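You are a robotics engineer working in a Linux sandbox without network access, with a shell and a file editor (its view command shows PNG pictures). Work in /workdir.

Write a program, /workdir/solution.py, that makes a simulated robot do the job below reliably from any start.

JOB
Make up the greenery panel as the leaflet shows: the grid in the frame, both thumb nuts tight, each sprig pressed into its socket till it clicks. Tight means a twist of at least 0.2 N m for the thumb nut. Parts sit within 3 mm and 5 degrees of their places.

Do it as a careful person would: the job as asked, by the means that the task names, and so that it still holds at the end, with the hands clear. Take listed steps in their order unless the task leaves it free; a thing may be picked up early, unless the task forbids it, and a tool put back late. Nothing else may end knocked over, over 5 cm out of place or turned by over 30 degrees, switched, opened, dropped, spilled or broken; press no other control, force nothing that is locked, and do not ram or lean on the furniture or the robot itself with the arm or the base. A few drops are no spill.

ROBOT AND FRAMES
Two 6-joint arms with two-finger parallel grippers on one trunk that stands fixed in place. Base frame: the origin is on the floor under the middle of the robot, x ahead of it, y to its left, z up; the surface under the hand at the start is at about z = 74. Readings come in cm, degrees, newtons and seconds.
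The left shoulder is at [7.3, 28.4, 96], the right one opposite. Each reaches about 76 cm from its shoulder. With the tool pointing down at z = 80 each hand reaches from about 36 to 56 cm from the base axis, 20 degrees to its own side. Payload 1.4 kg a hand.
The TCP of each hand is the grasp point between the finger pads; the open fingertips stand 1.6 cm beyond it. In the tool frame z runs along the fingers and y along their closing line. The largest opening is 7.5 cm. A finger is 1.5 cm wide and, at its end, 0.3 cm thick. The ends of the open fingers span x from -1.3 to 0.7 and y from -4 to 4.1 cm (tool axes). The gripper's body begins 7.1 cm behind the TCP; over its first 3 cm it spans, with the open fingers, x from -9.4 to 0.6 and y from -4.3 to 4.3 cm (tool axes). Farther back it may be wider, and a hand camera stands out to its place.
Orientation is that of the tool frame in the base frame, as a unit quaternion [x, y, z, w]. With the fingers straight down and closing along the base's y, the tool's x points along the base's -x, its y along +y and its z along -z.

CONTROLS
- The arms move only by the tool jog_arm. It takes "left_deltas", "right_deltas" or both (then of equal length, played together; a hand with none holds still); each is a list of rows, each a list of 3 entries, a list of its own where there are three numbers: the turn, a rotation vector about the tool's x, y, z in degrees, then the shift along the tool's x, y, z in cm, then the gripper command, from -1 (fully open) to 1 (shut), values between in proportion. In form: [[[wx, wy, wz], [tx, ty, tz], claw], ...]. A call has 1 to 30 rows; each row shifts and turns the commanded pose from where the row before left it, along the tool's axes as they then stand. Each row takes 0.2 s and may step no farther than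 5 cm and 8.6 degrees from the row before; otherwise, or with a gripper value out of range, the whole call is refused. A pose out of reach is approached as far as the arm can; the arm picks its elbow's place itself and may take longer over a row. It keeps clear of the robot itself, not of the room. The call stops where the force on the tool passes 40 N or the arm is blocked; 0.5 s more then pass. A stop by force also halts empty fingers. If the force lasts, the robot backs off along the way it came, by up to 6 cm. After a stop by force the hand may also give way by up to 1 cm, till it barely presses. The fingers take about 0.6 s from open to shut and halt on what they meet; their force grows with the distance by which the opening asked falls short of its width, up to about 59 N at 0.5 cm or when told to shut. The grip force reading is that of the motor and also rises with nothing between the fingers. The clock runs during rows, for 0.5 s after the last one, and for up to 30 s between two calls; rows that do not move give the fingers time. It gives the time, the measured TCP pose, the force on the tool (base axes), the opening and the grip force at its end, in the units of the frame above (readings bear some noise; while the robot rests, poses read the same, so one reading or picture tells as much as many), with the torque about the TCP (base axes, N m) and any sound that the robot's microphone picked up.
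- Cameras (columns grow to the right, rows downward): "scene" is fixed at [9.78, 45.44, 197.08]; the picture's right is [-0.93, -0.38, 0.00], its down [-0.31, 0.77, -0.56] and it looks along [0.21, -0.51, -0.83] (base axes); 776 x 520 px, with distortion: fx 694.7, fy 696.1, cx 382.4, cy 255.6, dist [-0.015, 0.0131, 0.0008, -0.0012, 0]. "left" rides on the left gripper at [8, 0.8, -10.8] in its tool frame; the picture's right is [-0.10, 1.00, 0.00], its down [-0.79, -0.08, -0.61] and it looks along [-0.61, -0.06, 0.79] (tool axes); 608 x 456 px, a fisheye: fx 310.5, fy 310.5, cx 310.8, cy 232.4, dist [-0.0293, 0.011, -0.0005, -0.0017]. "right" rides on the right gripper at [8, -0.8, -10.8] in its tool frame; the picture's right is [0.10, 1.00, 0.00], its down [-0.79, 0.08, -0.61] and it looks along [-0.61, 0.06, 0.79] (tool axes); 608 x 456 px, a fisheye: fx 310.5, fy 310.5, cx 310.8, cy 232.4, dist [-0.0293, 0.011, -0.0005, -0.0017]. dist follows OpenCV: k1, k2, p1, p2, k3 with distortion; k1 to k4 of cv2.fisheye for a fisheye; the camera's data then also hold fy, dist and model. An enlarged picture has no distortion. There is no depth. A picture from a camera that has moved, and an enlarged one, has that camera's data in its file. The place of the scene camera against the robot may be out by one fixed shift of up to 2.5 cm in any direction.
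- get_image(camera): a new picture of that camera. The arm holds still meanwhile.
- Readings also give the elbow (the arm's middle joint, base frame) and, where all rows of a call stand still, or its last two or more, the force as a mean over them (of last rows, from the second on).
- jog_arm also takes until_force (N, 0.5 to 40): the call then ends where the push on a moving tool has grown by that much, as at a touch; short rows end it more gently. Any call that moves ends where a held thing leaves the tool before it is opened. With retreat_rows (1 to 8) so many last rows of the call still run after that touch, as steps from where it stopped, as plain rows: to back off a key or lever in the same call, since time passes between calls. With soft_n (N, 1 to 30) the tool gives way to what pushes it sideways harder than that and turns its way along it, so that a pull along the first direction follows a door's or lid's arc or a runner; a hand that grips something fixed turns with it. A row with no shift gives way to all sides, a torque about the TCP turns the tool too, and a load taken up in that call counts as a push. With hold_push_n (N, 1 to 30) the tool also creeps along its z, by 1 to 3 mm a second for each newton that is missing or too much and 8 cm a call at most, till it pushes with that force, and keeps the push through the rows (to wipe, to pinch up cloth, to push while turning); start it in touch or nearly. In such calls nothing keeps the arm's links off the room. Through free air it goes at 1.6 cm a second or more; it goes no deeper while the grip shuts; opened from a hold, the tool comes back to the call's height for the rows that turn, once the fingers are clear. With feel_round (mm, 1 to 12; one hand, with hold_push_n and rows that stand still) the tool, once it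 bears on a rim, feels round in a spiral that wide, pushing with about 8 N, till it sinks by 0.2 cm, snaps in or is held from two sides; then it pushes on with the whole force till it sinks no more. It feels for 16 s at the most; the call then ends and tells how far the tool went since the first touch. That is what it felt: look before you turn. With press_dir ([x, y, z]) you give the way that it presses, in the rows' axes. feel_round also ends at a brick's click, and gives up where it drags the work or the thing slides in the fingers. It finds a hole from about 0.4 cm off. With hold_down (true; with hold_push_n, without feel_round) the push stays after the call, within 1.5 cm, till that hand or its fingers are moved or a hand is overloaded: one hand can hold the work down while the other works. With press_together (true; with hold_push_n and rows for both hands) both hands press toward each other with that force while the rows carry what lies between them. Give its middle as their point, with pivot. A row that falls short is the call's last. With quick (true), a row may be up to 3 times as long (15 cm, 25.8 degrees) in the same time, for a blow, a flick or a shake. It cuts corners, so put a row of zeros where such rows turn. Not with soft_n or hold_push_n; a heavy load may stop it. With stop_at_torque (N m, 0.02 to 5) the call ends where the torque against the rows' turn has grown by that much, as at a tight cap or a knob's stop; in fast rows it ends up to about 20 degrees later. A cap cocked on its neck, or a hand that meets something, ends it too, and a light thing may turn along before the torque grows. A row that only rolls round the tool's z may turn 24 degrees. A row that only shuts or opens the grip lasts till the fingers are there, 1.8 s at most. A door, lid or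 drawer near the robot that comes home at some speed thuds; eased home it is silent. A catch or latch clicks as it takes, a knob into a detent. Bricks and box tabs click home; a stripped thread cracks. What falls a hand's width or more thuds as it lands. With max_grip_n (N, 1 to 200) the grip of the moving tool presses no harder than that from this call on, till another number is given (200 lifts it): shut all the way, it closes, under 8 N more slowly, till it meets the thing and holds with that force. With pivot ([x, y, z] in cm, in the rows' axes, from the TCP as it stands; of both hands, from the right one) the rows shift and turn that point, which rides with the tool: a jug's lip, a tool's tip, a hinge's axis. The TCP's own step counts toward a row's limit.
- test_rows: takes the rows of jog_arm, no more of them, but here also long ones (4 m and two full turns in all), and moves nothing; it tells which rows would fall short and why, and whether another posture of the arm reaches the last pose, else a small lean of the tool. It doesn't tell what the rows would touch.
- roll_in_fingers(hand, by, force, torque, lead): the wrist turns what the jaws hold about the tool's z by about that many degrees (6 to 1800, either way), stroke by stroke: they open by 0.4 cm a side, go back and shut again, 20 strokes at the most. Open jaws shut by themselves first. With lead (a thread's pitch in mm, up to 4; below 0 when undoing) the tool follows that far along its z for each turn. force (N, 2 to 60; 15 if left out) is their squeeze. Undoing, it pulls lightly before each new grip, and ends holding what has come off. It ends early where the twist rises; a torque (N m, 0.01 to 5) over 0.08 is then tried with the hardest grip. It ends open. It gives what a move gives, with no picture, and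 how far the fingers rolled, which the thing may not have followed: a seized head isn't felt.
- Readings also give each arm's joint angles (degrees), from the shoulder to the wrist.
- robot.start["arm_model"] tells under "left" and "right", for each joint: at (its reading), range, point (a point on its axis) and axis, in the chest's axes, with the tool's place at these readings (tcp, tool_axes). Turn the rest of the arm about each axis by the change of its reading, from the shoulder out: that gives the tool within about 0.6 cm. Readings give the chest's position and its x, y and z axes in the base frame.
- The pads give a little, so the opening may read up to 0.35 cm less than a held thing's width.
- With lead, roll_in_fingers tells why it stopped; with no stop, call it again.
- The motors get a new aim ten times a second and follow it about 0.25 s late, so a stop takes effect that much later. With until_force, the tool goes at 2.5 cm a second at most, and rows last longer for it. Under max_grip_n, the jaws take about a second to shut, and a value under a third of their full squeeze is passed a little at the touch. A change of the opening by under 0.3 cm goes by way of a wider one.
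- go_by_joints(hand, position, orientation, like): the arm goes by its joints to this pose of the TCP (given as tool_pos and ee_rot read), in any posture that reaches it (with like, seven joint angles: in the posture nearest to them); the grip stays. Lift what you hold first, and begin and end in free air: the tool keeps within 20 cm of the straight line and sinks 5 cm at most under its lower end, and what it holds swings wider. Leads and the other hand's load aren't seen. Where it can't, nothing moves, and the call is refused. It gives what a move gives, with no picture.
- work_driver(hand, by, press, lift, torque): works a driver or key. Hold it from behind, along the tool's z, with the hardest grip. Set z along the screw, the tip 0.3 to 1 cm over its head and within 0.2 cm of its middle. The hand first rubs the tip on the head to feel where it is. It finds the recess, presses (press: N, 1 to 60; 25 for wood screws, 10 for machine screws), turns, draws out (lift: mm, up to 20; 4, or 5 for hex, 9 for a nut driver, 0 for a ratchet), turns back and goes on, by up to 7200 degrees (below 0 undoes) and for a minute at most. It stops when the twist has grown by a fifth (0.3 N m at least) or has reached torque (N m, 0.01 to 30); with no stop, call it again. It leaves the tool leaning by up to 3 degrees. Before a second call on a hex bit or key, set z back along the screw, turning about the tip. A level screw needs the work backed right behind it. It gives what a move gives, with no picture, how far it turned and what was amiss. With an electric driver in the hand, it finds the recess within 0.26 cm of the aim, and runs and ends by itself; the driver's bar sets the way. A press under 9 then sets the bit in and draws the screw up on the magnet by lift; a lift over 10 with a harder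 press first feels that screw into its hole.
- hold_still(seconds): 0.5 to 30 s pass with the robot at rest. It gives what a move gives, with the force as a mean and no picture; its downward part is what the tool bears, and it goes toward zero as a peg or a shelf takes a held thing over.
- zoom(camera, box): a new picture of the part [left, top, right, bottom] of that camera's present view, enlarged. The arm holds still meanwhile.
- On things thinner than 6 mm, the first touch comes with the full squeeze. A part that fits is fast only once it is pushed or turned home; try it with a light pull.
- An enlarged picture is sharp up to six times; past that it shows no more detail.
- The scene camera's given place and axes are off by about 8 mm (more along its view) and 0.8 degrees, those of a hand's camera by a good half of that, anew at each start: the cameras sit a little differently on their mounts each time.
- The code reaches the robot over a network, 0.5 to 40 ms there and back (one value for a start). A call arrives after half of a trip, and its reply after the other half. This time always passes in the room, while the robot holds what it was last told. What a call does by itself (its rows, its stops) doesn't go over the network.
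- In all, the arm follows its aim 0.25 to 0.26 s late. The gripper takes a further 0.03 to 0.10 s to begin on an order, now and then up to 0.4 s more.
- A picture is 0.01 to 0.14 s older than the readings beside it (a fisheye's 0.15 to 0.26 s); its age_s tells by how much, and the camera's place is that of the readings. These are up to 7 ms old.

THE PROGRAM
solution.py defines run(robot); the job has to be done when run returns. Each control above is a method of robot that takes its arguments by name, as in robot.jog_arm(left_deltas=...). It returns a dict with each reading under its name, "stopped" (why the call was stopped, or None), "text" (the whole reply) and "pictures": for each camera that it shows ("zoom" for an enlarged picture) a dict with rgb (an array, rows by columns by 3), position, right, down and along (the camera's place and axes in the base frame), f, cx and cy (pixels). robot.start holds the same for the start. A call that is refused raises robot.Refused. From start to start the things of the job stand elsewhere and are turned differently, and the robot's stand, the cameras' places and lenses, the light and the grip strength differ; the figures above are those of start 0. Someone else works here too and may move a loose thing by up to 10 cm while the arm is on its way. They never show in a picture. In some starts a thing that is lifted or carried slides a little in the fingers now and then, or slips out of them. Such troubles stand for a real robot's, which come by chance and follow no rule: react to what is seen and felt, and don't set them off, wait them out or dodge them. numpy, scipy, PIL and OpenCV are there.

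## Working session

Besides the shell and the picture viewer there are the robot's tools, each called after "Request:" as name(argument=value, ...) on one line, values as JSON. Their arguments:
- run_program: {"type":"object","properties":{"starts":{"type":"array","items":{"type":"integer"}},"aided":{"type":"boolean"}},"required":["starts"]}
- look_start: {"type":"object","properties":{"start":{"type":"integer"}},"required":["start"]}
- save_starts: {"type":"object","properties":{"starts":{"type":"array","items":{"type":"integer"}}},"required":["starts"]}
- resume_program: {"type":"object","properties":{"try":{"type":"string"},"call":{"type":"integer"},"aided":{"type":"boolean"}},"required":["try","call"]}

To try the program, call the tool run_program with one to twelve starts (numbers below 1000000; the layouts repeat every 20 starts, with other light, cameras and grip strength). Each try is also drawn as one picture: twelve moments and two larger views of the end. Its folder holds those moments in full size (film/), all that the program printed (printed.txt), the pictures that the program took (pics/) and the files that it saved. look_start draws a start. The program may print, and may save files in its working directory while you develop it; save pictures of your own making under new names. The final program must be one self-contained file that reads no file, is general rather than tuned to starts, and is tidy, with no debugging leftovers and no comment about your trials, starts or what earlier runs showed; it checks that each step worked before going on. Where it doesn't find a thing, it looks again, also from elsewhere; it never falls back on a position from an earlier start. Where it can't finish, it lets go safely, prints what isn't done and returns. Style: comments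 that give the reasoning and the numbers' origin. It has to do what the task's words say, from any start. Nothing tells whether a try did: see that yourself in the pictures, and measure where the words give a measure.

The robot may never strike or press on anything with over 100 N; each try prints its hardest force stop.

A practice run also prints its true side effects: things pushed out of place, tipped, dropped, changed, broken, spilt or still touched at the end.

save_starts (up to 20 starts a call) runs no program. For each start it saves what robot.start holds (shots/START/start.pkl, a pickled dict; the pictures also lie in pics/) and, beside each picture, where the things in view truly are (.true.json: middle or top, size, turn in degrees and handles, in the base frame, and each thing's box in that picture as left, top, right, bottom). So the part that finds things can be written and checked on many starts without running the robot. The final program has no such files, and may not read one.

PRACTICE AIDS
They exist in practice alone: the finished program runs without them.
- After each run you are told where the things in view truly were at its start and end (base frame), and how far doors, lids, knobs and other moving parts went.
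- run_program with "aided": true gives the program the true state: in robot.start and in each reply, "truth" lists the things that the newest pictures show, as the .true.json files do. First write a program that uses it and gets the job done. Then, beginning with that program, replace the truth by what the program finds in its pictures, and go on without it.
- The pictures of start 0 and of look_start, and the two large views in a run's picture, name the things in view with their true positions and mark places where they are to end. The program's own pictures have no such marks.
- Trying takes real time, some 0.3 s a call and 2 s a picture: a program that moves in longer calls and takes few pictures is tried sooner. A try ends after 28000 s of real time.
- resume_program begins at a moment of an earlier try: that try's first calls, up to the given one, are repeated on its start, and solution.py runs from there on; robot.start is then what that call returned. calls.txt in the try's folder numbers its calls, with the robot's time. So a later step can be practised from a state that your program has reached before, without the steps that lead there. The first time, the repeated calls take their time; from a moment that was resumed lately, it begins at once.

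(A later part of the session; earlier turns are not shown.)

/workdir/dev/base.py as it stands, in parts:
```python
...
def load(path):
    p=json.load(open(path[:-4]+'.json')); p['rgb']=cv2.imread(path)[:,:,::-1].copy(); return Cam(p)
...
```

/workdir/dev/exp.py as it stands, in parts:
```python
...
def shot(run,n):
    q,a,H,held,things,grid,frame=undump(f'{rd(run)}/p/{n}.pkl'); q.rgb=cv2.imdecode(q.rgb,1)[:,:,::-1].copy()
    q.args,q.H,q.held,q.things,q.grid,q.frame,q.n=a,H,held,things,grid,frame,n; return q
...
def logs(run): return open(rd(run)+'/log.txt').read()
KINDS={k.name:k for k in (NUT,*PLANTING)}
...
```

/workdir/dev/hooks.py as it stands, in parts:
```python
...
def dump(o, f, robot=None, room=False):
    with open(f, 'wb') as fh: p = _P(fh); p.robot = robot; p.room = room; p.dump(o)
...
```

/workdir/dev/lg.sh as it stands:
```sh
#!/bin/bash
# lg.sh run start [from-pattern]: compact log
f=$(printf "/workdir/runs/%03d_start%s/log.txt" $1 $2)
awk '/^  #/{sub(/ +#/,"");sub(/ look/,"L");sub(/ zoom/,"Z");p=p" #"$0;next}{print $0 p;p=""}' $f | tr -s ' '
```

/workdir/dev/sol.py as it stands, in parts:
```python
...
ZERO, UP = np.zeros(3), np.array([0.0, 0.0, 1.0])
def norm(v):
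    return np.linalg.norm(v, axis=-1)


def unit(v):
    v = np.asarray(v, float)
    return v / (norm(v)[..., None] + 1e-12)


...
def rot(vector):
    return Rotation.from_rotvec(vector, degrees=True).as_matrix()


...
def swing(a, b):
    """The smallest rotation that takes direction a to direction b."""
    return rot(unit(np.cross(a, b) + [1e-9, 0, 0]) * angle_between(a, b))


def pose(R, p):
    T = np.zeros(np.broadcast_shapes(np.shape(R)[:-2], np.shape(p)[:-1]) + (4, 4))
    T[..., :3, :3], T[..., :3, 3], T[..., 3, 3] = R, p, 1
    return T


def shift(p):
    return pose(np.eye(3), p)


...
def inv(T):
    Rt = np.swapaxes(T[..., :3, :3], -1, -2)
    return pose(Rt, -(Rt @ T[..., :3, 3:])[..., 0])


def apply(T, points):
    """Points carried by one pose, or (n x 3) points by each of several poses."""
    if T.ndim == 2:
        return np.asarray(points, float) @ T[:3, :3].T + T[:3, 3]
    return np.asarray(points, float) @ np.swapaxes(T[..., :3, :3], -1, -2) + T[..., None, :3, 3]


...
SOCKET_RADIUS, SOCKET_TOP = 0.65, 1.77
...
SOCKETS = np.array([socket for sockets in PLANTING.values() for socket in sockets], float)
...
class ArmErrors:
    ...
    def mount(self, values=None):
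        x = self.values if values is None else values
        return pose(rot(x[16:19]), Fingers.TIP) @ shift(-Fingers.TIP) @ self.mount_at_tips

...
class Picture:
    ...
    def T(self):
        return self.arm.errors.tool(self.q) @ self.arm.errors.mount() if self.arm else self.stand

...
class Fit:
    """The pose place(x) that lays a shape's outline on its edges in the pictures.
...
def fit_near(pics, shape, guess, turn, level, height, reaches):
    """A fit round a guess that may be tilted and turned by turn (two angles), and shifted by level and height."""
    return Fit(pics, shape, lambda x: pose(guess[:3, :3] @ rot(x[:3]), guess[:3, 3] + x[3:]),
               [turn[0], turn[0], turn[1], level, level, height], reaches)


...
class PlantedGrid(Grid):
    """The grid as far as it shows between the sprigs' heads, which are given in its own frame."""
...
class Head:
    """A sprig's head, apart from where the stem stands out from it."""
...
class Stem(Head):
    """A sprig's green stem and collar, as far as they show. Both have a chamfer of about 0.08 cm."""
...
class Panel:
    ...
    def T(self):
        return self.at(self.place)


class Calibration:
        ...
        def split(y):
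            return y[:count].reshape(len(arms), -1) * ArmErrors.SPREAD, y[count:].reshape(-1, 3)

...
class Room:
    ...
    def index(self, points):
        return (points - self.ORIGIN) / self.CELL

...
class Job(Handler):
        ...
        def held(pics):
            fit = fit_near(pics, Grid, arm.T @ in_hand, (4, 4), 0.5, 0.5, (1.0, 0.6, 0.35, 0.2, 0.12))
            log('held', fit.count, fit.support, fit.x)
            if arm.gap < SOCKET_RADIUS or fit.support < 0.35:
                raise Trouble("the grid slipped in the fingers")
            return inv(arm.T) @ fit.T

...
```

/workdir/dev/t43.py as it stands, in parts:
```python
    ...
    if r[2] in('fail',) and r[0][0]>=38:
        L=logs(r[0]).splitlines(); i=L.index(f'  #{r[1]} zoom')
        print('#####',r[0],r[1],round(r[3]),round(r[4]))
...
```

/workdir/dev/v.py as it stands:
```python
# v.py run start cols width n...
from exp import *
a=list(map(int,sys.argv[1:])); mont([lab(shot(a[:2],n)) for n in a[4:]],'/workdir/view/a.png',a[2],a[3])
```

```bash
cd /workdir/dev; grep -n "def dump\|pickle.dump\|def my_zoom\|def my_look" -A6 hooks.py | head -60; cat > t44.py <<'EOF'
from exp import *
rows=pickle.load(open('/tmp/t42.pkl','rb'))
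out=[]
for k,r in enumerate(rows):
    if r[0][0]<38 or (r[3]<40 and k%6): continue
    p=shot(r[0],r[1]); arm=p.arm; T=arm.T; kind=p.held.kind if hasattr(p.held,'kind') else p.held
    kind=[K for K in KINDS if K.name==kind.name][0]
    H=p.H
    def fih(H,shape,spread,reaches,A=np.eye(3)):
        return Fit([p],shape,lambda x:T@pose(rot(x[:3])@H[:3,:3],H[:3,3]+A@x[3:]),spread,reaches)
    h=fih(H,Head(kind),[0,0,0,.3,.01,.3],(.9,.6,.5)); H1=inv(T)@h.T if h.support>.3 else H
    s=fih(H1,Stem(kind),[4,2,4,.12,.06,.12],(.5,.4,.25,.15,.1)); H2=inv(T)@s.T
    eye=arm.errors.mount()[:3,3]; tip=apply(H2,-3.0*UP); A=swing(UP,unit(tip-eye))
    s2=fih(H2,Stem(kind),[4,2,4,.05,.05,1.5],(.15,.1,.08),A)
    tipw=apply(T@H2,-3.85*UP)
    socks=apply(p.grid,[[*xy,SOCKET_TOP] for xy in SOCKETS]); near=socks[norm(socks-tipw).argmin()]
    f=fit_near([p],Socket,shift(near),(0,0),.25,.04,(.5,.3,.15,.1)); c=f.T[:3,3]; B=swing(UP,unit(c-p.T[:3,3]))
    f2=Fit([p],Socket,lambda x:shift(c+B@x),[.05,.05,1.5],(.15,.1,.08))
    heads=[apply(inv(p.grid),t.centre) for t in p.things if t.fitted and t.kind.name!='thumb nut']+[apply(inv(p.grid),(T@H2)[:3,3])]
    G=shift(c-near)@p.grid
    g=Fit([p],PlantedGrid(heads),lambda x:shift(c+B@x[3:])@pose(rot(x[:3]),ZERO)@shift(-c)@G,[.3,.3,.3,.05,.05,1.5],(.4,.3,.2,.12))
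    el=np.degrees(np.arcsin(-B[2,2]))
    out.append((r[2],r[3],s2.x[5],f2.x[2],g.x[5],s.support,f.support))
    print(r[0],r[1],r[2],kind.name[:6],round(r[3]),round(r[4]),f'el {el:.0f} stem {s2.x[5]:.2f}±{s2.covariance[5,5]**.5:.2f} ({s.support:.2f}>{s2.support:.2f}) sock {f2.x[2]:.2f}±{f2.covariance[2,2]**.5:.2f} ({f.support:.2f}>{f2.support:.2f}) grid {g.x[5]:.2f}±{g.covariance[5,5]**.5:.2f} {g.count} H',H2[:3,3].round(2))
pickle.dump(out,open('/tmp/t44.pkl','wb'))
EOF
time python3 t44.py > /tmp/o.txt; awk '$6>=40' /tmp/o.txt
```

```text
16:def dump(o, f, robot=None, room=False):
17-    with open(f, 'wb') as fh: p = _P(fh); p.robot = robot; p.room = room; p.dump(o)
18-def undump(f, robot=None):
19-    import os
20-    u = _pickle.Unpickler(open(f, 'rb'))
21-    u.persistent_load = lambda i: robot if i == 'robot' else undump(os.path.dirname(f) + '/room.pkl') if i == 'room' else globals()[i[6:]]
22-    return u.load()Traceback (most recent call last):
  File "/workdir/dev/t44.py", line 7, in <module>
    kind=[K for K in KINDS if K.name==kind.name][0]
                              ^^^^^^
AttributeError: 'str' object has no attribute 'name'

real	0m0.843s
user	0m0.878s
sys	0m0.070s
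```

```bash
cd /workdir/dev; grep -n "p/" hooks.py | cut -c1-300; python3 - <<'EOF'
from exp import *
p=shot((46,154),540); print(p.held,p.things[:2],KINDS)
EOF
```

```text
53:        dump((q, a, J.in_hand, J.held, J.things, J.grid, J.frame), f'p/{_count[0]}.pkl', arm.robot); log(f'  #{_count[0]}', name)
<sol.Thing object at 0x7f5cd2998ad0> [<sol.Thing object at 0x7f5cd2d99e50>, <sol.Thing object at 0x7f5cb8894b90>] {'thumb nut': Kind(name='thumb nut', colour='yellow', count=2, radius=1.25, height=1.4), 'white sprig': Kind(name='white sprig', colour='white', count=1, radius=2.17, height=3.85), 'yellow sprig': Kind(name='yellow sprig', colour='yellow', count=4, radius=2.35, height=3.85), 'purple sprig': Kind(name='purple sprig', colour='purple', count=2, radius=2.17, height=3.85), 'boxwood sprig': Kind(name='boxwood sprig', colour='boxwood', count=4, radius=2.25, height=3.85)}
```

```bash
cd /workdir/dev; sed -i 's/kind=\[K for K in KINDS if K.name==kind.name\]\[0\]/kind=KINDS[kind.name]; p.grid=p.grid.T/' t44.py; time python3 t44.py > /tmp/o.txt; awk '$6>=40' /tmp/o.txt
```

```text
(38, 67) 686 ok purple 43 14 el 26 stem -0.13±0.59 (0.72>0.68) sock 0.33±0.41 (0.81>0.79) grid -0.02±0.10 105 H [-0.43  0.03  0.15]
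(38, 68) 467 ok white  52 -1 el 20 stem 0.22±0.42 (0.86>0.80) sock 0.35±0.43 (0.83>0.83) grid 0.41±0.20 96 H [-0.37  0.01  0.29]
(38, 74) 497 fail yellow 51 -1 el 22 stem 0.37±0.45 (0.87>0.82) sock 0.15±0.42 (0.81>0.77) grid -0.15±0.09 131 H [-0.28  0.    0.31]
(38, 74) 715 ok purple 44 -31 el 27 stem 0.18±0.66 (0.57>0.57) sock 0.12±0.30 (0.76>0.74) grid 0.02±0.11 92 H [-0.46 -0.    0.22]
(38, 76) 604 ok white  59 0 el 15 stem 0.95±0.47 (0.59>0.69) sock 0.36±0.42 (0.67>0.71) grid 0.21±0.23 86 H [-0.27 -0.    0.55]
(38, 79) 381 ok white  59 15 el 13 stem 0.25±0.41 (0.69>0.67) sock 0.20±0.44 (0.62>0.63) grid 0.03±0.28 77 H [-0.29  0.01  0.5 ]
(38, 79) 794 ok boxwoo 43 14 el 25 stem 0.14±0.59 (0.73>0.73) sock 0.35±0.55 (0.55>0.55) grid -0.26±1.12 3 H [-0.39  0.03  0.1 ]
(38, 79) 872 fail boxwoo 59 -29 el 13 stem 0.48±0.62 (0.33>0.37) sock -0.12±0.51 (0.32>0.42) grid -0.08±0.27 62 H [-0.4  -0.06  0.32]
(39, 63) 325 righted yellow 44 15 el 31 stem 0.20±0.47 (0.80>0.78) sock 0.53±0.40 (0.81>0.84) grid 0.02±0.11 93 H [-0.07  0.01  0.32]
(39, 64) 780 ok yellow 44 0 el 29 stem 0.31±0.65 (0.77>0.74) sock 0.25±0.44 (0.84>0.85) grid 0.23±0.35 40 H [-0.39  0.01  0.21]
(39, 64) 975 ok yellow 60 31 el 18 stem 0.23±0.45 (0.80>0.76) sock 0.20±0.29 (0.55>0.55) grid 0.15±0.21 128 H [-0.25  0.03  0.2 ]
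(40, 80) 451 ok yellow 51 29 el 18 stem -0.01±0.51 (0.60>0.60) sock 0.39±0.50 (0.50>0.49) grid -0.32±0.61 16 H [-0.16  0.04  0.36]
(40, 80) 748 righted purple 41 41 el 25 stem -0.09±0.59 (0.80>0.75) sock -0.17±0.20 (0.77>0.77) grid -0.10±0.12 105 H [-0.26  0.08  0.15]
(40, 81) 465 ok yellow 44 1 el 26 stem 0.40±0.51 (0.87>0.87) sock 0.30±0.45 (0.80>0.80) grid 0.11±0.23 46 H [0.04 0.02 0.24]
(40, 83) 429 ok yellow 44 -1 el 26 stem 0.57±0.55 (0.86>0.86) sock 0.27±0.41 (0.84>0.84) grid -0.00±0.12 79 H [-0.31  0.01  0.25]
(40, 83) 510 ok yellow 52 1 el 21 stem 0.12±0.47 (0.84>0.87) sock 0.33±0.41 (0.84>0.84) grid 0.05±0.12 81 H [-0.08 -0.01  0.35]
(40, 90) 520 ok yellow 45 -1 el 26 stem 0.12±0.47 (0.93>0.93) sock 0.26±0.43 (0.89>0.89) grid -0.08±0.08 132 H [-0.21 -0.    0.27]
(40, 91) 520 ok yellow 43 0 el 27 stem 0.07±0.60 (0.67>0.65) sock 0.29±0.40 (0.85>0.86) grid -0.02±0.09 125 H [-0.79  0.   -0.16]
(40, 92) 599 ok yellow 44 0 el 28 stem 0.14±0.59 (0.81>0.81) sock 0.53±0.47 (0.79>0.78) grid 0.08±0.13 84 H [-0.43  0.01  0.23]
(40, 92) 719 ok purple 52 -16 el 22 stem -0.06±0.54 (0.59>0.55) sock 0.34±0.37 (0.84>0.83) grid 0.06±0.13 109 H [-0.3  -0.03  0.24]
(40, 92) 946 felt boxwoo 51 0 el 21 stem 0.97±0.48 (0.60>0.85) sock 0.17±0.37 (0.78>0.76) grid -0.10±0.08 101 H [-0.43  0.    0.23]
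(41, 93) 486 ok yellow 52 -14 el 19 stem 0.21±0.42 (0.94>0.94) sock 0.57±0.48 (0.66>0.64) grid 0.12±0.26 61 H [-0.09  0.01  0.33]
(41, 94) 624 fail yellow 52 0 el 22 stem 0.28±0.44 (0.96>0.91) sock 0.06±0.41 (0.92>0.92) grid -0.16±0.10 125 H [-0.18 -0.01  0.18]
(41, 94) 752 ok yellow 45 1 el 27 stem 0.08±0.56 (0.76>0.81) sock 0.16±0.43 (0.82>0.81) grid -0.09±0.11 81 H [-0.39  0.02  0.3 ]
(41, 96) 453 ok white  60 -1 el 12 stem 0.07±0.38 (0.68>0.70) sock 0.30±0.50 (0.56>0.59) grid 0.08±0.25 65 H [-0.25  0.01  0.25]
(41, 96) 584 ok yellow 44 -1 el 26 stem 0.12±0.53 (0.91>0.89) sock -0.05±0.64 (0.23>0.18) grid 0.24±0.23 15 H [-0.26  0.    0.19]
(41, 97) 1740 ok boxwoo 59 32 el 13 stem 0.16±0.43 (0.76>0.71) sock 0.35±0.42 (0.64>0.66) grid 0.02±0.15 88 H [-0.32  0.07  0.14]
(41, 98) 670 ok purple 51 -15 el 20 stem 0.05±0.50 (0.63>0.59) sock 0.43±0.42 (0.65>0.64) grid -0.09±0.64 12 H [-0.41  0.01  0.36]
(41, 98) 810 fail purple 59 16 el 12 stem 0.09±0.45 (0.69>0.57) sock 0.26±0.41 (0.67>0.72) grid 0.21±0.17 128 H [-0.23  0.01  0.19]
(41, 99) 400 ok white  51 30 el 21 stem 0.07±0.50 (0.76>0.78) sock 0.18±0.37 (0.69>0.67) grid 0.04±0.19 87 H [-0.36  0.05  0.22]
(41, 99) 630 ok yellow 52 -2 el 23 stem 0.11±0.50 (0.69>0.62) sock 0.33±0.39 (0.90>0.92) grid 0.07±0.18 68 H [-0.32  0.    0.08]
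(42, 103) 596 ok yellow 43 0 el 26 stem 0.27±0.55 (0.86>0.82) sock 0.21±0.42 (0.79>0.80) grid 0.12±0.13 78 H [-0.37  0.03  0.14]
(42, 103) 725 ok yellow 60 -15 el 13 stem 0.90±0.38 (0.55>0.76) sock 0.32±0.37 (0.60>0.71) grid 0.36±0.32 77 H [-0.22  0.01  0.14]
(42, 105) 1161 fail purple 42 -15 el 30 stem 0.00±1.50 (0.00>0.00) sock 0.02±0.26 (0.87>0.85) grid 0.03±0.21 47 H [ 0.11 -0.    0.96]
(42, 105) 1269 ok purple 44 -1 el 27 stem 0.36±0.51 (0.91>0.89) sock 0.42±0.45 (0.96>0.96) grid 0.08±0.10 102 H [-0.18  0.01  0.29]
(42, 106) 901 ok yellow 59 -14 el 14 stem 0.19±0.38 (0.76>0.80) sock 0.21±0.39 (0.77>0.74) grid -0.07±0.16 130 H [-0.33 -0.01  0.31]
(42, 106) 1273 ok boxwoo 44 -12 el 27 stem -0.11±0.50 (0.91>0.91) sock 0.28±0.55 (0.53>0.54) grid -0.06±0.26 31 H [-0.22 -0.02  0.33]
(42, 107) 1050 ok yellow 43 -1 el 27 stem 0.34±0.51 (0.93>0.93) sock 0.61±0.43 (0.80>0.84) grid 0.13±0.10 122 H [-0.29  0.01  0.12]
(42, 108) 470 ok white  52 0 el 20 stem 0.70±0.44 (0.76>0.73) sock 0.44±0.49 (0.80>0.82) grid 0.26±0.19 100 H [-0.31 -0.    0.3 ]
(42, 108) 818 ok yellow 63 0 el 11 stem -0.01±0.37 (0.65>0.67) sock 0.04±0.51 (0.42>0.45) grid -0.08±0.24 101 H [-0.27  0.02  0.41]
(42, 91) 480 ok yellow 43 1 el 29 stem 0.38±0.62 (0.73>0.80) sock 0.30±0.42 (0.82>0.80) grid 0.01±0.13 86 H [-0.12 -0.    0.1 ]
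(42, 91) 598 ok purple 52 -14 el 21 stem 0.50±0.47 (0.69>0.63) sock 0.26±0.38 (0.79>0.78) grid 0.06±0.16 102 H [-0.48 -0.02  0.2 ]
(43, 108) 474 ok white  52 0 el 20 stem 0.74±0.43 (0.86>0.84) sock 0.30±0.45 (0.84>0.84) grid 0.16±0.18 99 H [-0.35  0.    0.33]
(43, 108) 723 fail yellow 45 -4 el 28 stem -0.24±0.70 (0.63>0.66) sock 0.69±0.51 (0.75>0.80) grid 0.14±0.12 92 H [-0.18  0.01  0.37]
(43, 108) 827 ok yellow 59 0 el 14 stem 0.10±0.38 (0.88>0.82) sock -0.08±0.71 (0.29>0.24) grid 0.66±0.31 29 H [-0.24  0.01  0.2 ]
(43, 108) 919 ok yellow 51 46 el 19 stem -0.09±0.57 (0.70>0.64) sock 0.38±0.45 (0.51>0.51) grid 0.27±0.20 82 H [-0.03  0.07  0.9 ]
(43, 112) 828 ok yellow 60 -1 el 13 stem 0.10±0.36 (0.59>0.65) sock 0.29±0.36 (0.64>0.85) grid 0.07±0.13 121 H [0.14 0.   0.55]
(43, 112) 1014 ok purple 51 0 el 21 stem 0.23±0.41 (0.73>0.69) sock 0.31±0.39 (0.79>0.79) grid 0.09±0.10 115 H [-0.29 -0.01  0.36]
(43, 113) 857 ok yellow 51 30 el 21 stem 0.12±0.54 (0.73>0.67) sock 0.24±0.36 (0.75>0.77) grid 0.10±0.16 92 H [-0.32  0.04  0.21]
(43, 115) 667 ok yellow 60 1 el 15 stem 0.10±0.41 (0.61>0.65) sock 0.17±0.34 (0.70>0.74) grid 0.12±0.16 73 H [-0.25  0.01  0.21]
(44, 120) 493 ok yellow 59 0 el 14 stem 0.13±0.39 (0.73>0.71) sock 0.11±0.37 (0.70>0.71) grid 0.11±0.22 63 H [-0.18  0.01  0.18]
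(44, 120) 733 ok purple 44 14 el 25 stem 0.24±0.66 (0.55>0.51) sock 0.26±0.40 (0.86>0.86) grid -0.05±0.11 114 H [-0.4   0.03  0.16]
(44, 121) 498 ok yellow 43 0 el 28 stem 0.01±0.59 (0.88>0.78) sock 0.36±0.43 (0.81>0.78) grid -0.05±0.13 77 H [-0.29  0.    0.31]
(44, 127) 656 ok purple 43 15 el 29 stem -0.01±0.62 (0.67>0.62) sock 0.42±0.42 (0.76>0.78) grid 0.13±0.11 97 H [-0.18  0.03  0.21]
(44, 127) 941 ok boxwoo 45 14 el 29 stem -0.17±0.56 (0.91>0.81) sock 0.29±0.35 (0.86>0.85) grid 0.08±0.10 75 H [-0.38  0.03  0.05]
(44, 128) 474 ok white  52 -1 el 22 stem 0.47±0.45 (0.90>0.92) sock 0.37±0.46 (0.96>0.96) grid 0.29±0.18 99 H [-0.01 -0.    0.54]
(46, 150) 509 ok yellow 45 0 el 28 stem 0.22±0.49 (0.93>0.93) sock 0.28±0.43 (0.88>0.85) grid -0.04±0.08 128 H [-0.18 -0.    0.28]
(46, 151) 488 felt yellow 42 0 el 26 stem 0.21±0.55 (0.82>0.80) sock 0.49±0.43 (0.84>0.82) grid -0.01±0.14 74 H [-0.67  0.01  0.1 ]
(46, 152) 589 felt purple 50 0 el 20 stem 0.03±0.57 (0.55>0.53) sock 0.25±0.43 (0.72>0.71) grid -0.02±0.11 109 H [-0.82 -0.01  0.13]
(46, 152) 747 ok boxwoo 52 0 el 22 stem -0.16±0.46 (0.81>0.81) sock 0.50±0.44 (0.93>0.99) grid -0.05±0.11 89 H [-0.    0.01  0.3 ]
(46, 153) 656 ok yellow 59 30 el 16 stem 0.16±0.40 (0.78>0.76) sock 0.28±0.29 (0.70>0.69) grid 0.01±0.16 77 H [-0.33  0.05  0.27]
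(46, 154) 540 fail yellow 52 -1 el 23 stem -0.10±0.51 (0.80>0.73) sock 0.33±0.44 (0.91>0.89) grid -0.15±0.10 127 H [0.25 0.   0.41]
(46, 156) 453 ok white  59 0 el 14 stem 0.10±0.40 (0.63>0.65) sock 0.19±0.52 (0.63>0.58) grid 0.11±0.26 82 H [-0.38  0.    0.48]
(46, 156) 583 ok yellow 44 0 el 28 stem 0.25±0.55 (0.81>0.84) sock 0.47±0.46 (0.81>0.86) grid 0.05±0.09 105 H [-0.14  0.01  0.21]
(46, 159) 403 ok white  51 33 el 22 stem 0.03±0.54 (0.69>0.69) sock -0.07±0.25 (0.79>0.78) grid -0.04±0.18 86 H [-0.17  0.05  0.39]
(46, 159) 891 ok boxwoo 44 15 el 26 stem 0.25±0.50 (0.83>0.81) sock 0.46±0.72 (0.51>0.50) grid 0.05±1.00 4 H [-0.37  0.02 -0.05]
(46, 159) 969 rim boxwoo 50 -45 el 20 stem 0.14±0.66 (0.70>0.62) sock -0.21±0.29 (0.67>0.66) grid -0.31±0.11 108 H [-0.53 -0.07  0.76]
real	0m16.998s
user	0m16.359s
sys	0m0.380s
```

```bash
cd /workdir/dev; cat > t45.py <<'EOF'
from exp import *
rows=pickle.load(open('/tmp/t42.pkl','rb'))
for r in rows:
    if r[0][0]<38: continue
    L=logs(r[0]).splitlines(); i=L.index(f'  #{r[1]} zoom')
    a=L[i+2].split(); o=L[i+3] if 'OTHER' in L[i+3] else ''
    j=max(k for k in range(i) if L[k].startswith('located')); 
    if float(a[2])<0.5 or int(a[1])<14 or r[3]<24: print(r[0],r[1],r[2],round(r[3]),round(r[4]),a[1],a[2],o,re.sub(r'\s+',' ',L[j])[8:])
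EOF
python3 t45.py
```

```text
(38, 74) 463 ok 20 0 13 0.68  yellow sprig [ 44.14 -38.48 77.93] [0. 0. 1.] 0.75
(38, 76) 871 felt 20 37 34 0.97  purple sprig [64.8 -6.53 77.58] [0. 0. 1.] 0.83
(38, 77) 732 ok 19 -1 23 1.0  boxwood sprig [ 47.87 -40.91 78.04] [0. 0. 1.] 0.91
(39, 61) 130 righted 19 0 32 0.97  white sprig [ 26.36 -19.51 77.76] [0. 0. 1.] 0.88
(39, 61) 176 righted 19 0 28 0.9  yellow sprig [ 27.79 -44.2 78.25] [0. 0. 1.] 0.75
(39, 61) 322 righted 19 0 26 0.96  yellow sprig [ 44.32 -50.38 78.3 ] [0. 0. 1.] 0.7
(39, 61) 423 righted 17 1 32 0.97  purple sprig [ 37.15 -43.2 77.68] [ 0.08 -0.62 0.78] 0.65
(39, 62) 127 righted 19 -1 35 1.0  white sprig [ 36.55 -42.25 77.75] [0. 0. 1.] 0.82
(39, 62) 174 righted 18 0 25 0.81  yellow sprig [ 23.63 -36.8 77.91] [0. 0. 1.] 0.69
(39, 62) 264 righted 23 16 32 0.97  yellow sprig [ 30.92 -23.77 77.84] [0. 0. 1.] 0.77
(39, 62) 313 righted 20 0 23 0.79  yellow sprig [ 57.83 -46.8 77.74] [0. 0. 1.] 0.68
(39, 62) 411 righted 18 -1 33 1.0  purple sprig [ 25.19 -59.82 77.75] [0. 0. 1.] 0.9
(39, 63) 135 righted 20 1 34 0.97  white sprig [ 34.98 -21.63 77.85] [0. 0. 1.] 0.84
(39, 63) 181 righted 19 0 30 0.91  yellow sprig [ 30.18 -47.74 77.89] [0. 0. 1.] 0.75
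(39, 63) 489 righted 18 0 31 0.89  purple sprig [ 36.75 -64.13 77.89] [0. 0. 1.] 0.91
(40, 80) 642 fail 20 -15 0 0.0  OTHER 0 0.0 16.26 purple sprig [ 41.34 -44.66 76.72] [-0.47 0.03 0.88] 0.75
(40, 86) 502 ok 19 30 18 0.86  yellow sprig [ 29.73 -23.65 77.87] [0. 0. 1.] 0.7
(40, 89) 449 ok 20 1 18 0.86  yellow sprig [ 25.31 -27.09 77.49] [0.38 0.08 0.92] 0.78
(40, 89) 695 ok 20 -1 17 0.63  boxwood sprig [ 51.63 -32.94 77.83] [0. 0. 1.] 0.91
(41, 84) 426 righted 21 -1 12 0.57  yellow sprig [ 56.87 -37.01 77.88] [0. 0. 1.] 0.77
(41, 94) 588 ok 20 0 14 0.74  yellow sprig [ 43.98 -38.48 77.91] [0. 0. 1.] 0.8
(42, 103) 1174 fail 21 -30 7 0.21  OTHER 8 0.89 39.25 boxwood sprig [ 51.23 -25.82 81.23] [0. 0. 1.] 0.78
(42, 103) 1507 fail 18 30 6 0.18  OTHER 9 1.0 19.67 boxwood sprig [ 53.23 -29.37 81.16] [0. 0. 1.] 0.88
(42, 105) 1161 fail 42 -15 0 0.0  OTHER 7 0.33 116.19 purple sprig [ 39.42 -14.77 77.1 ] [0. 0. 1.] 0.66
(42, 105) 1792 fail 20 30 5 0.15  OTHER 9 1.0 45.19 boxwood sprig [ 45.8 -17.44 81.36] [0. 0. 1.] 0.81
(42, 106) 1528 fail 14 47 19 0.76  boxwood sprig [ 45.79 -19.1 81.13] [0. 0. 1.] 0.86
(42, 91) 760 ok 20 0 19 0.9  boxwood sprig [ 31.89 -59.09 77.86] [0. 0. 1.] 0.93
(43, 110) 845 ok 31 46 0 0.0  OTHER 30 0.77 60.61 yellow sprig [ 45.98 -10.25 77.25] [0. 0. 1.] 0.61
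(43, 111) 508 fail 29 0 0 0.0  OTHER 0 0.0 19.87 yellow sprig [ 53.73 -35.93 77.05] [0. 0. 1.] 0.64
(43, 111) 862 ok 20 0 0 0.0  OTHER 48 0.98 45.94 yellow sprig [ 54.94 -21.23 77.36] [0. 0. 1.] 0.61
(43, 112) 630 ok 20 30 6 0.18  OTHER 29 1.0 6.61 yellow sprig [ 52.4 -21.21 77.23] [-0.15 0.77 0.62] 0.8
(43, 114) 550 ok 19 30 18 0.86  yellow sprig [52.17 -0.66 77.12] [0.07 0.84 0.53] 0.87
(44, 122) 510 ok 20 -1 21 1.0  yellow sprig [ 30.86 -23.66 77.93] [0. 0. 1.] 0.73
(44, 126) 451 ok 28 0 16 0.46  OTHER 15 0.43 1.18 yellow sprig [ 39.26 -57.22 77.78] [0. 0. 1.] 0.75
(44, 127) 773 fail 28 0 2 0.06  OTHER 10 0.91 20.33 boxwood sprig [ 43.46 -30.8 77.93] [0. 0. 1.] 0.84
(46, 153) 486 fail 19 15 0 0.0  OTHER 0 0.0 8.55 yellow sprig [ 61.38 -64.9 76.35] [-0.3 0.57 0.77] 0.69
(46, 154) 497 ok 20 0 14 0.74  yellow sprig [ 44.13 -38.58 77.91] [0. 0. 1.] 0.77
(46, 156) 704 felt 21 31 28 0.8  purple sprig [64.9 -6.28 77.47] [0. 0. 1.] 0.88
(46, 158) 476 righted 20 -15 21 1.0  yellow sprig [ 56.93 -45.69 77.88] [0. 0. 1.] 0.74
(46, 158) 523 ok 19 0 19 1.0  yellow sprig [ 29.48 -19.55 77.84] [0. 0. 1.] 0.75
```

```bash
cd /workdir; dev/lg.sh 46 159 | sed -n '/== boxwood sprig 4 1326.0 1559/,$p' | grep -v "^study\|^stem" | cut -c1-170 | head -56; cd dev; python3 v.py 46 159 4 450 1096 1099 1102 1105
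```

```text
== boxwood sprig 4 1326.0 1559.1
perch 0.41 [ 0.52 0.52 -0.25 0.13 -0.01 -0.08] #1096L #1099L #1102L #1105L
MOVED [42.91 4.03 77.85] [42.91 8.03 76.55] #1108L #1109Z #1112L #1113Z
plan 19.11 left [0.1 0.26 0.96]
located boxwood sprig [42.66 7.54 77.27] [-0.19 0.78 0.6 ] 0.59
plan 21.95 left [ 0.27 -0.5 0.82]
take 0.52 [-0.07 -0.05 -0.02] #1149Z
FELT [0.02 0.01 0.08] [0.8, 0.2, 1.0] False
take 0.42 [0.02 0.07 0.01] #1151Z
FELT [ 0.03 -0.06 -0.01] [-1.3, 1.2, 1.9] False
gap 4.09 [-0.03 -0.24 0.84]
 inhand 29 0.35 [ 0. 0. 0. -0.14 0. -0.08] #1155Z
 inhand 12 0.36 [ 5.02 0.14 -1.28 0.01 -0.03 -0.02]
 OTHER 31 0.79 8.43
 NOTE 1156 heard: pop
SHORT [43.03 3.66 82.01] [42.84 2.58 83.17] [ 49.98 41.57 89.73 28.3 129.29 8.96] [ 49.77 43.94 90.79 26.74 133.82 4.59]
 inhand 54 0.76 [0. 0. 0. 0.15 0. 0.09] #1161Z
 inhand 26 0.72 [ 1.28 -1. -4.46 -0.1 0.02 -0.04]
 socket 2 0.02 [-0.02 -0.07 -0. ]
 sunk [ 0.14 0.06 -0.86] [-1.0, 3.3, 6.7]
 press [ 0.15 0.1 -0.09] [-0.55 -0.17 0.02] 24 [1.7, 0.2, 22.2] False 18
 RIGHTED False
 press [ 0.1 0.17 -0.76] [ 2.4 0.01 -1.08] 24 [0.3, -1.7, 5.1] False 0
 inhand 15 0.18 [ 0. 0. 0. -0.15 0. -0.07] #1203Z
 inhand 4 0.11 [-1.69 0.2 1.54 0.03 0.01 0.02]
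 OTHER 10 0.91 21.83
 socket 3 0.03 [-0.02 -0.05 -0. ]
 sunk [ 0.08 0.01 -0.89] [1.0, -1.4, 0.5]
 press [ 0.03 0.02 -0.67] [0.01 0.13 0.27] 24 [0.2, -0.6, 1.4] False 7
TROUBLE the boxwood sprig does not click
lay 10.81 [25.53 53.08 76.33] [-0.64 0.54 0.54]
FELT [ 0.09 -0.08 0.04] [-0.1, 0.2, 0.6] False
== boxwood sprig 4 1748.4 1599.8
perch 0.25 [-1.7 1.76 -0.58 -0.1 -0.12 0.39] #1242L #1246L #1249L #1252L
MISSING white sprig [40.3 15.31 79.34]
MISSING yellow sprig [46.9 17.12 79.33]
MISSING yellow sprig [45.19 10.53 79.32]
MISSING yellow sprig [33.79 13.34 79.4 ]
MISSING purple sprig [42.03 21.78 79.34]
MISSING purple sprig [38.71 8.58 79.4 ]
MISSING boxwood sprig [37.23 26.72 79.36]
MISSING boxwood sprig [51.53 12.28 79.3 ]
MISSING boxwood sprig [29.09 18.04 79.45]
perch 0.16 [ 0.51 -0.19 0.04 0.28 0.18 0.4 ] #1255L #1259L #1262L #1265L
located white sprig [41.79 13.7 79.88] [0. 0. 1.] 0.85
plan 8.11 left [ 0.1 -0.26 0.96]
take 0.72 [-0.08 -0.02 -0.02] #1278Z
take 0.85 [0.12 0.01 0.05] #1284Z
gap 4.35 [-0.28 -0. 0.3 ]
 inhand 73 0.83 [ 0. 0. 0. 0.09 -0. 0.03] #1287Z
 inhand 0 0.0 [0. 0. 0. 0. 0. 0.]
 OTHER 9 1.0 26.45
lay 18.64 [31.53 63.08 76.33] [-0.64 0.54 0.54]
PATHCLEAR 1287 -0.16
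 NOTE 1288 left hand out of reach, approached as far as the arm can: row 12 (row 12: joint 4 at its end (1 is at the shoulder); short by 2.1 cm and 3.0 degrees)
SHORT [31.15 63.15 78.67] [44.66 33.52 97.61] [-9.26 38.05 55.08 86.57 79.13 -2.09] [-68.98 46.76 94.55 38.17 33.43 -70.89]
```

View /workdir/view/a.png

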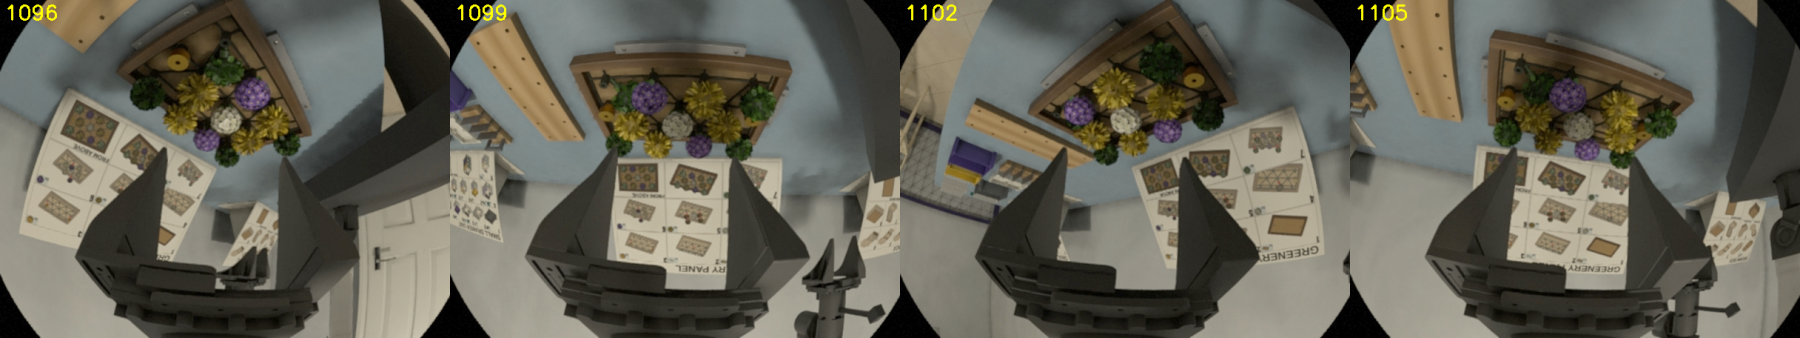

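```bash
cd /workdir; sed -n 1,58p src/60_arm.py; sed -n '/^class Thing/,/^class Room/p' src/70_world.py; grep -h "^perch" runs/04[1-6]*/log.txt | awk '{print $2}' | sort -n | uniq -c | tr '\n' ' '; grep "^perch 0\.[0-3]" runs/04[1-6]*/log.txt | cut -c6-90; sed -n '/^def drops/,$p' dev/hooks.py | cut -c1-200
```

```text
# ---------------------------------------------------------------------------
# Self-calibration
# ---------------------------------------------------------------------------

class Panel:
    """The frame or the grid as it lies in one place, level at the height z. Its sightings calibrate the arms."""

    def __init__(self, shape, T, z):
        self.shape, self.rest = shape, shift(z * UP)
        self.place = np.array([T[0, 3], T[1, 3], yaw_of(T)])

    def at(self, place):
        return flat_pose(*place, 0) @ self.rest

    @property
    def T(self):
        return self.at(self.place)


class Calibration:
    """Finds the arms' errors and the panels' places that agree with all sightings."""

    def __init__(self, arms):
        self.sightings = {arm: [] for arm in arms}
        self.panels = []

    def add(self, pic, panel, fit):
        if panel not in self.panels:
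            self.panels.append(panel)
        # The arm's model itself is good to about 0.12 degrees and 0.05 cm.
        weight = np.linalg.inv(np.linalg.cholesky(fit.covariance + np.diag([0.12] * 3 + [0.05] * 3) ** 2))
        self.sightings[pic.arm].append((pic.q, inv(pic.T) @ fit.T, self.panels.index(panel), weight))

    def solve(self):
        arms = [arm for arm, seen in self.sightings.items() if seen]
        data = [[np.array(column) for column in zip(*self.sightings[arm])] for arm in arms]
        count = len(arms) * len(ArmErrors.SPREAD)

        def split(y):
            return y[:count].reshape(len(arms), -1) * ArmErrors.SPREAD, y[count:].reshape(-1, 3)

        def misses(y):
            errors, places = split(y)
            panels = inv(np.array([panel.at(place) for place, panel in zip(places, self.panels)]))
            parts = [y[:count]]
            for arm, x, (q, in_camera, index, weight) in zip(arms, errors, data):
                off = panels[index] @ arm.errors.tool(q, x) @ arm.errors.mount(x) @ in_camera
                miss = np.einsum("nij,nj->ni", weight, np.hstack([rotvec(off[:, :3, :3]), off[:, :3, 3]]))
                parts.append((miss / (1 + (norm(miss)[:, None] / 5) ** 2) ** 0.4).ravel())   # a wrong one fades out
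            return np.concatenate(parts)

        start = [arm.errors.values / ArmErrors.SPREAD for arm in arms] + [panel.place for panel in self.panels]
        errors, places = split(least_squares(misses, np.concatenate(start), ftol=1e-3, max_nfev=25).x)
        for arm, x in zip(arms, errors):
            arm.errors.values = x
        for panel, place in zip(self.panels, places):
            panel.place = place

class Thing:
    """A nut or a sprig. centre is the middle of its head; axis points from its foot to there."""

    def __init__(self, kind, centre):
        self.kind, self.centre, self.axis = kind, np.asarray(centre, float), UP
        self.fitted = False

    @property
    def T(self):
        return pose(swing(UP, self.axis), self.centre)

    def balls(self):
        """Middles and radii of balls that hold it: the head, and the foot unless that is under it."""
        foot = [(self.centre - (self.kind.height - 0.7) * self.axis, 0.8)] if self.axis[2] < 0.9 else []
        return [(self.centre, self.kind.radius)] + foot


def circle(count, radius):
    angles = np.arange(count) * 360 / count
    return radius * np.column_stack([cosd(angles), sind(angles)])


def head_scores(pics, kind, points, twins=()):
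    """How well a head of this kind at each point agrees with the pictures (1 at best).

    A head is a disc of its colour and size with no more of that colour round it. A corner of
    something large in the same colour reaches about 0.6. twins are known things of that colour.
    """
    total, weights = np.zeros(len(points)), np.zeros(len(points))
    disc = np.vstack([circle(4, 0.35), circle(12, 0.75)]) * (kind.radius - 0.1)
    halo = circle(14, kind.radius + 0.7)
    for pic in pics:
        T = pic.T
        uv, distance = pic.project(points), norm(points - T[:3, 3])
        steepness = (T[2, 3] - points[:, 2]) / distance
        k = np.flatnonzero(pic.sees(uv) & (steepness > 0.35))
        scale = pic.focal[0] / distance[k, None, None]
        inner, outer = (np.float32(uv[k, None] + ring * scale) for ring in (disc, halo))
        bare = pic.without(twins).clear
        own = bare * pic.mask(kind.colour)
        # A green stem or another sprig in front of the head tells nothing either way.
        known = bare * (1 - np.max([pic.mask(name) for name in ("yellow", "boxwood") if name != kind.colour], 0))
        filled = sample(own, inner).mean(1) / np.maximum(sample(known, inner).mean(1), 0.5)
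        weight = sample(pic.clear, outer).mean(1) ** 4 * steepness[k] ** 2
        total[k] += weight * (np.minimum(filled, 1) - sample(own, outer).mean(1))
        weights[k] += weight
    return total / (weights + 0.02)


def find_heads(pics, kind, low=WORK_LOW, high=WORK_HIGH, planted=(), twins=()):
    """(score, place) of everything that looks like a head of this kind, the best first."""
    xs, ys = (np.arange(a, b, 0.5) for a, b in zip(low, high))
    # A nut may lie in the frame or on its rim, though that is less likely. A toppled sprig's head
    # is lower than a standing one's, and one that has fallen on planted sprigs is higher.
    levels = np.array([0, FRAME_FLOOR, FRAME_RIM] if kind == NUT else [0, -1.3, 1.8, 3.4])
    points = lattice(xs, ys, TABLE + kind.height + levels)
    scores, possible = np.zeros(len(points)), points[:, 2] < TABLE + SPRIG_HEIGHT + 1
    for sprig in planted:
        possible |= norm(points - sprig.centre) < 5.5
    scores[possible] = head_scores(pics, kind, points[possible], twins)
    scores = scores.reshape(len(xs), len(ys), -1) - 0.04 * levels * (kind == NUT)
    peaks = np.flatnonzero((scores == ndimage.maximum_filter(scores, 11)) & (scores > 0.4))
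    return sorted(zip(scores.flat[peaks], points[peaks]), key=lambda found: -found[0])


DIRECTIONS = np.concatenate([np.insert(circle(int(90 * sind(tilt)) + 1, sind(tilt)), 2, cosd(tilt), 1)
                             for tilt in range(0, 181, 4)])


def stem_scores(pics, kind, centre):
    """How well a sprig's axis in each of DIRECTIONS agrees with the pictures.

    Each picture gives up to 0.5 where it shows the stem, down to -0.5 where it shows none,
    and 0 where the stem would be hidden.
    """
    total, along = np.zeros(len(DIRECTIONS)), np.linspace(0.15, STEM_LENGTH - 0.15, 5)[:, None] - SPRIG_HEIGHT
    spine = centre + along * DIRECTIONS[:, None]
    for pic in pics:
        eye, mask = pic.T[:3, 3] - centre, pic.mask("stem")
        across = np.cross(DIRECTIONS, eye)[:, None]
        green = [sample(mask, pic.project(spine + d * unit(across))) for d in (-0.6, -0.12, 0.12, 0.6)]
        beyond = sample(mask, pic.project(centre - (SPRIG_HEIGHT + 0.45) * DIRECTIONS[:, None]))
        own_eye = np.stack([norm(across), 0 * norm(across), DIRECTIONS[:, None] @ eye], -1)
        shown = Stem(kind).shows(along * UP, own_eye) & (pic.sees(pic.project(spine)) | (green[1] + green[2] > 1))
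        end_on = unit(own_eye)[..., 2] > cosd(40)     # then the collar lies behind it, as green as itself
        apart = np.where(end_on, 0.5, 1 - (green[0] + green[3] + beyond) / 2)
        total += np.mean(shown * np.minimum((green[1] + green[2]) / 2 - 0.5, apart / 2), 1)
    return total


def fit_stem(pics, kind, centre, scores):
    """The best of the fits that start from the most likely of DIRECTIONS, 12 degrees apart."""
    fits, untried = [], scores.copy()
    for _ in range(8):
        axis = DIRECTIONS[untried.argmax()]
        untried[DIRECTIONS @ axis > cosd(12)] = -np.inf
        guess = pose(swing(UP, axis), centre)
        fits.append(fit_near(pics, Stem(kind), guess, (8, 0), 0.12, 0.12, (0.5, 0.3, 0.2, 0.12)))
    return max(fits, key=lambda fit: fit.count * fit.support + 30 * scores[DIRECTIONS @ fit.T[:3, 2] > cosd(7)].max())


class Room:
      1 0.06       1 0.16       1 0.19       1 0.25       1 0.35       1 0.37       2 0.38       2 0.41       1 0.42       1 0.43       3 0.45       7 0.46       4 0.47       6 0.48       8 0.49       7 0.5      10 0.51       9 0.52      10 0.53      11 0.54       9 0.55      11 0.56      13 0.57       8 0.58       9 0.59      10 0.6       9 0.61       3 0.62       4 0.63       3 0.64       1 0.65       1 0.66       1 0.69       1 0.71 041_start99/log.txt:perch 0.38 [ 0.39  0.09 -0.04  0.04 -0.05  0.06]
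043_start107/log.txt:perch 0.35 [ 0.25 -2.5  -0.    0.02 -0.68  0.38]
043_start114/log.txt:perch 0.38 [ 0.19  0.12 -0.17 -0.08  0.04  0.05]
043_start114/log.txt:perch 0.37 [ 0.04  0.04 -0.38  0.1  -0.06  0.05]
046_start154/log.txt:perch 0.19 [ 1.75  2.48 -1.48 -0.5   1.16  0.27]
046_start159/log.txt:perch 0.25 [-1.7   1.76 -0.58 -0.1  -0.12  0.39]
046_start159/log.txt:perch 0.16 [ 0.51 -0.19  0.04  0.28  0.18  0.4 ]
046_start159/log.txt:perch 0.06 [ 1.15 -5.86  0.4   1.41 -0.94  1.12]
def drops(table):
    """table: start -> {step name: fraction of the first carry at which the thing is let fall}"""
    import os
    todo = dict(table[int(os.getcwd().split('start')[-1])]); now = [None]
    attempt, travel, every = Job.attempt, Cell.travel, Job.steps
    names = list(todo)
    def my_attempt(job, name, *a): now[0] = name; return attempt(job, name, *a)
    def my_travel(job, arm, goal, load=None):
        if load is None or todo.get(now[0]) is None: return travel(job, arm, goal, load)
        f = todo.pop(now[0]); path = job.route(arm, goal, load)
        arm.follow(path[:max(1, round(f * len(path)))], 4.0)
        log('DROP', arm.T[:3, 3]); arm.set_gap(min(arm.gap + 2.5, 7.5)); arm.pause(3); arm.shut(40)
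        raise Trouble('dropped on purpose')
    Job.attempt, Cell.travel = my_attempt, my_travel
    Job.steps = lambda job: [x for i, x in enumerate(every(job)) if i < 2 or x[0] in names]
G_, N1, N2, W1 = 'the grid in the frame', 'thumb nut 1', 'thumb nut 2', 'white sprig 1'
Y1, Y2, Y3, Y4 = (f'yellow sprig {i}' for i in (1, 2, 3, 4))
import os as _os
START = int(_os.getcwd().split('start')[-1]) if 'start' in _os.getcwd() else -1
def tilts(angles):
    """each sprig is stood on its socket with the next of these tilts"""
    upright, plant, now = Handler.upright, Job.plant, {}
    def my_plant(job, kind, n): now['a'] = now.setdefault((kind, n), angles[len(now) % len(angles)]); log('TILT', now['a']); return plant(job, kind, n)
    def my_upright(job, R, foot):
        T = upright(job, R, foot); foot = np.asarray(foot, float)
        return T if job.held.kind == NUT else pose(rot(T[:3, 1] * now['a']), foot) @ shift(-foot) @ T
    Handler.upright, Job.plant = my_upright, my_plant
P1, P2 = 'purple sprig 1', 'purple sprig 2'
B1, B2, B3, B4 = (f'boxwood sprig {i}' for i in (1, 2, 3, 4))
def panel_drops(names):
    """the sprigs of these steps are let fall over a random point of the planted panel"""
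    todo, now, rng = set(names), [None], np.random.default_rng(START)
    attempt, travel = Job.attempt, Cell.travel
    def my_attempt(job, name, *a): now[0] = name; return attempt(job, name, *a)
    def my_travel(job, arm, goal, load=None):
        if load is None or now[0] not in todo or norm(goal[:2, 3] - job.grid.T[:2, 3]) > 13: return travel(job, arm, goal, load)
        todo.remove(now[0]); p = apply(job.grid.T, [*rng.uniform([-9, -5], [9, 5]), 11.5])
        arm.follow(job.route(arm, arm.reachable(pose(goal[:3, :3], p)[None])[0], load), 4.0)
        log('DROP', apply(inv(job.grid.T), arm.T[:3, 3])); arm.set_gap(min(arm.gap + 2.5, 7.5)); arm.pause(3); arm.shut(40)
        raise Trouble('dropped on purpose')
    Job.attempt, Cell.travel = my_attempt, my_travel
def pulls(table):
    """after these steps' click the sprig is levered / pulled till it pops"""
    todo, now = dict(table), [None]
    attempt, press = Job.attempt, Job.press
    def my_attempt(job, name, *a): now[0] = name; return attempt(job, name, *a)
    def my_press(job, arm, socket):
        ok = press(job, arm, socket)
        if ok and now[0] in todo:
            how = todo.pop(now[0]); T = arm.T
            for i in range(1, 9):
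                arm.move(pose(rot(T[:3, 0] * [1, 1, 0] * 3 * i), socket + 0.05 * i * UP) @ shift(-socket) @ T)
                if arm.pops: break
            log('PULLED', i, arm.value('wrist_force'), arm.value('moment'), len(arm.pops))
            arm.move(raised(T, 0.4))
            if how and arm.pops: arm.move(raised(T, 1.8)); arm.move_by([how, how, 0])
        return ok
    Job.attempt, Job.press = my_attempt, my_press
```

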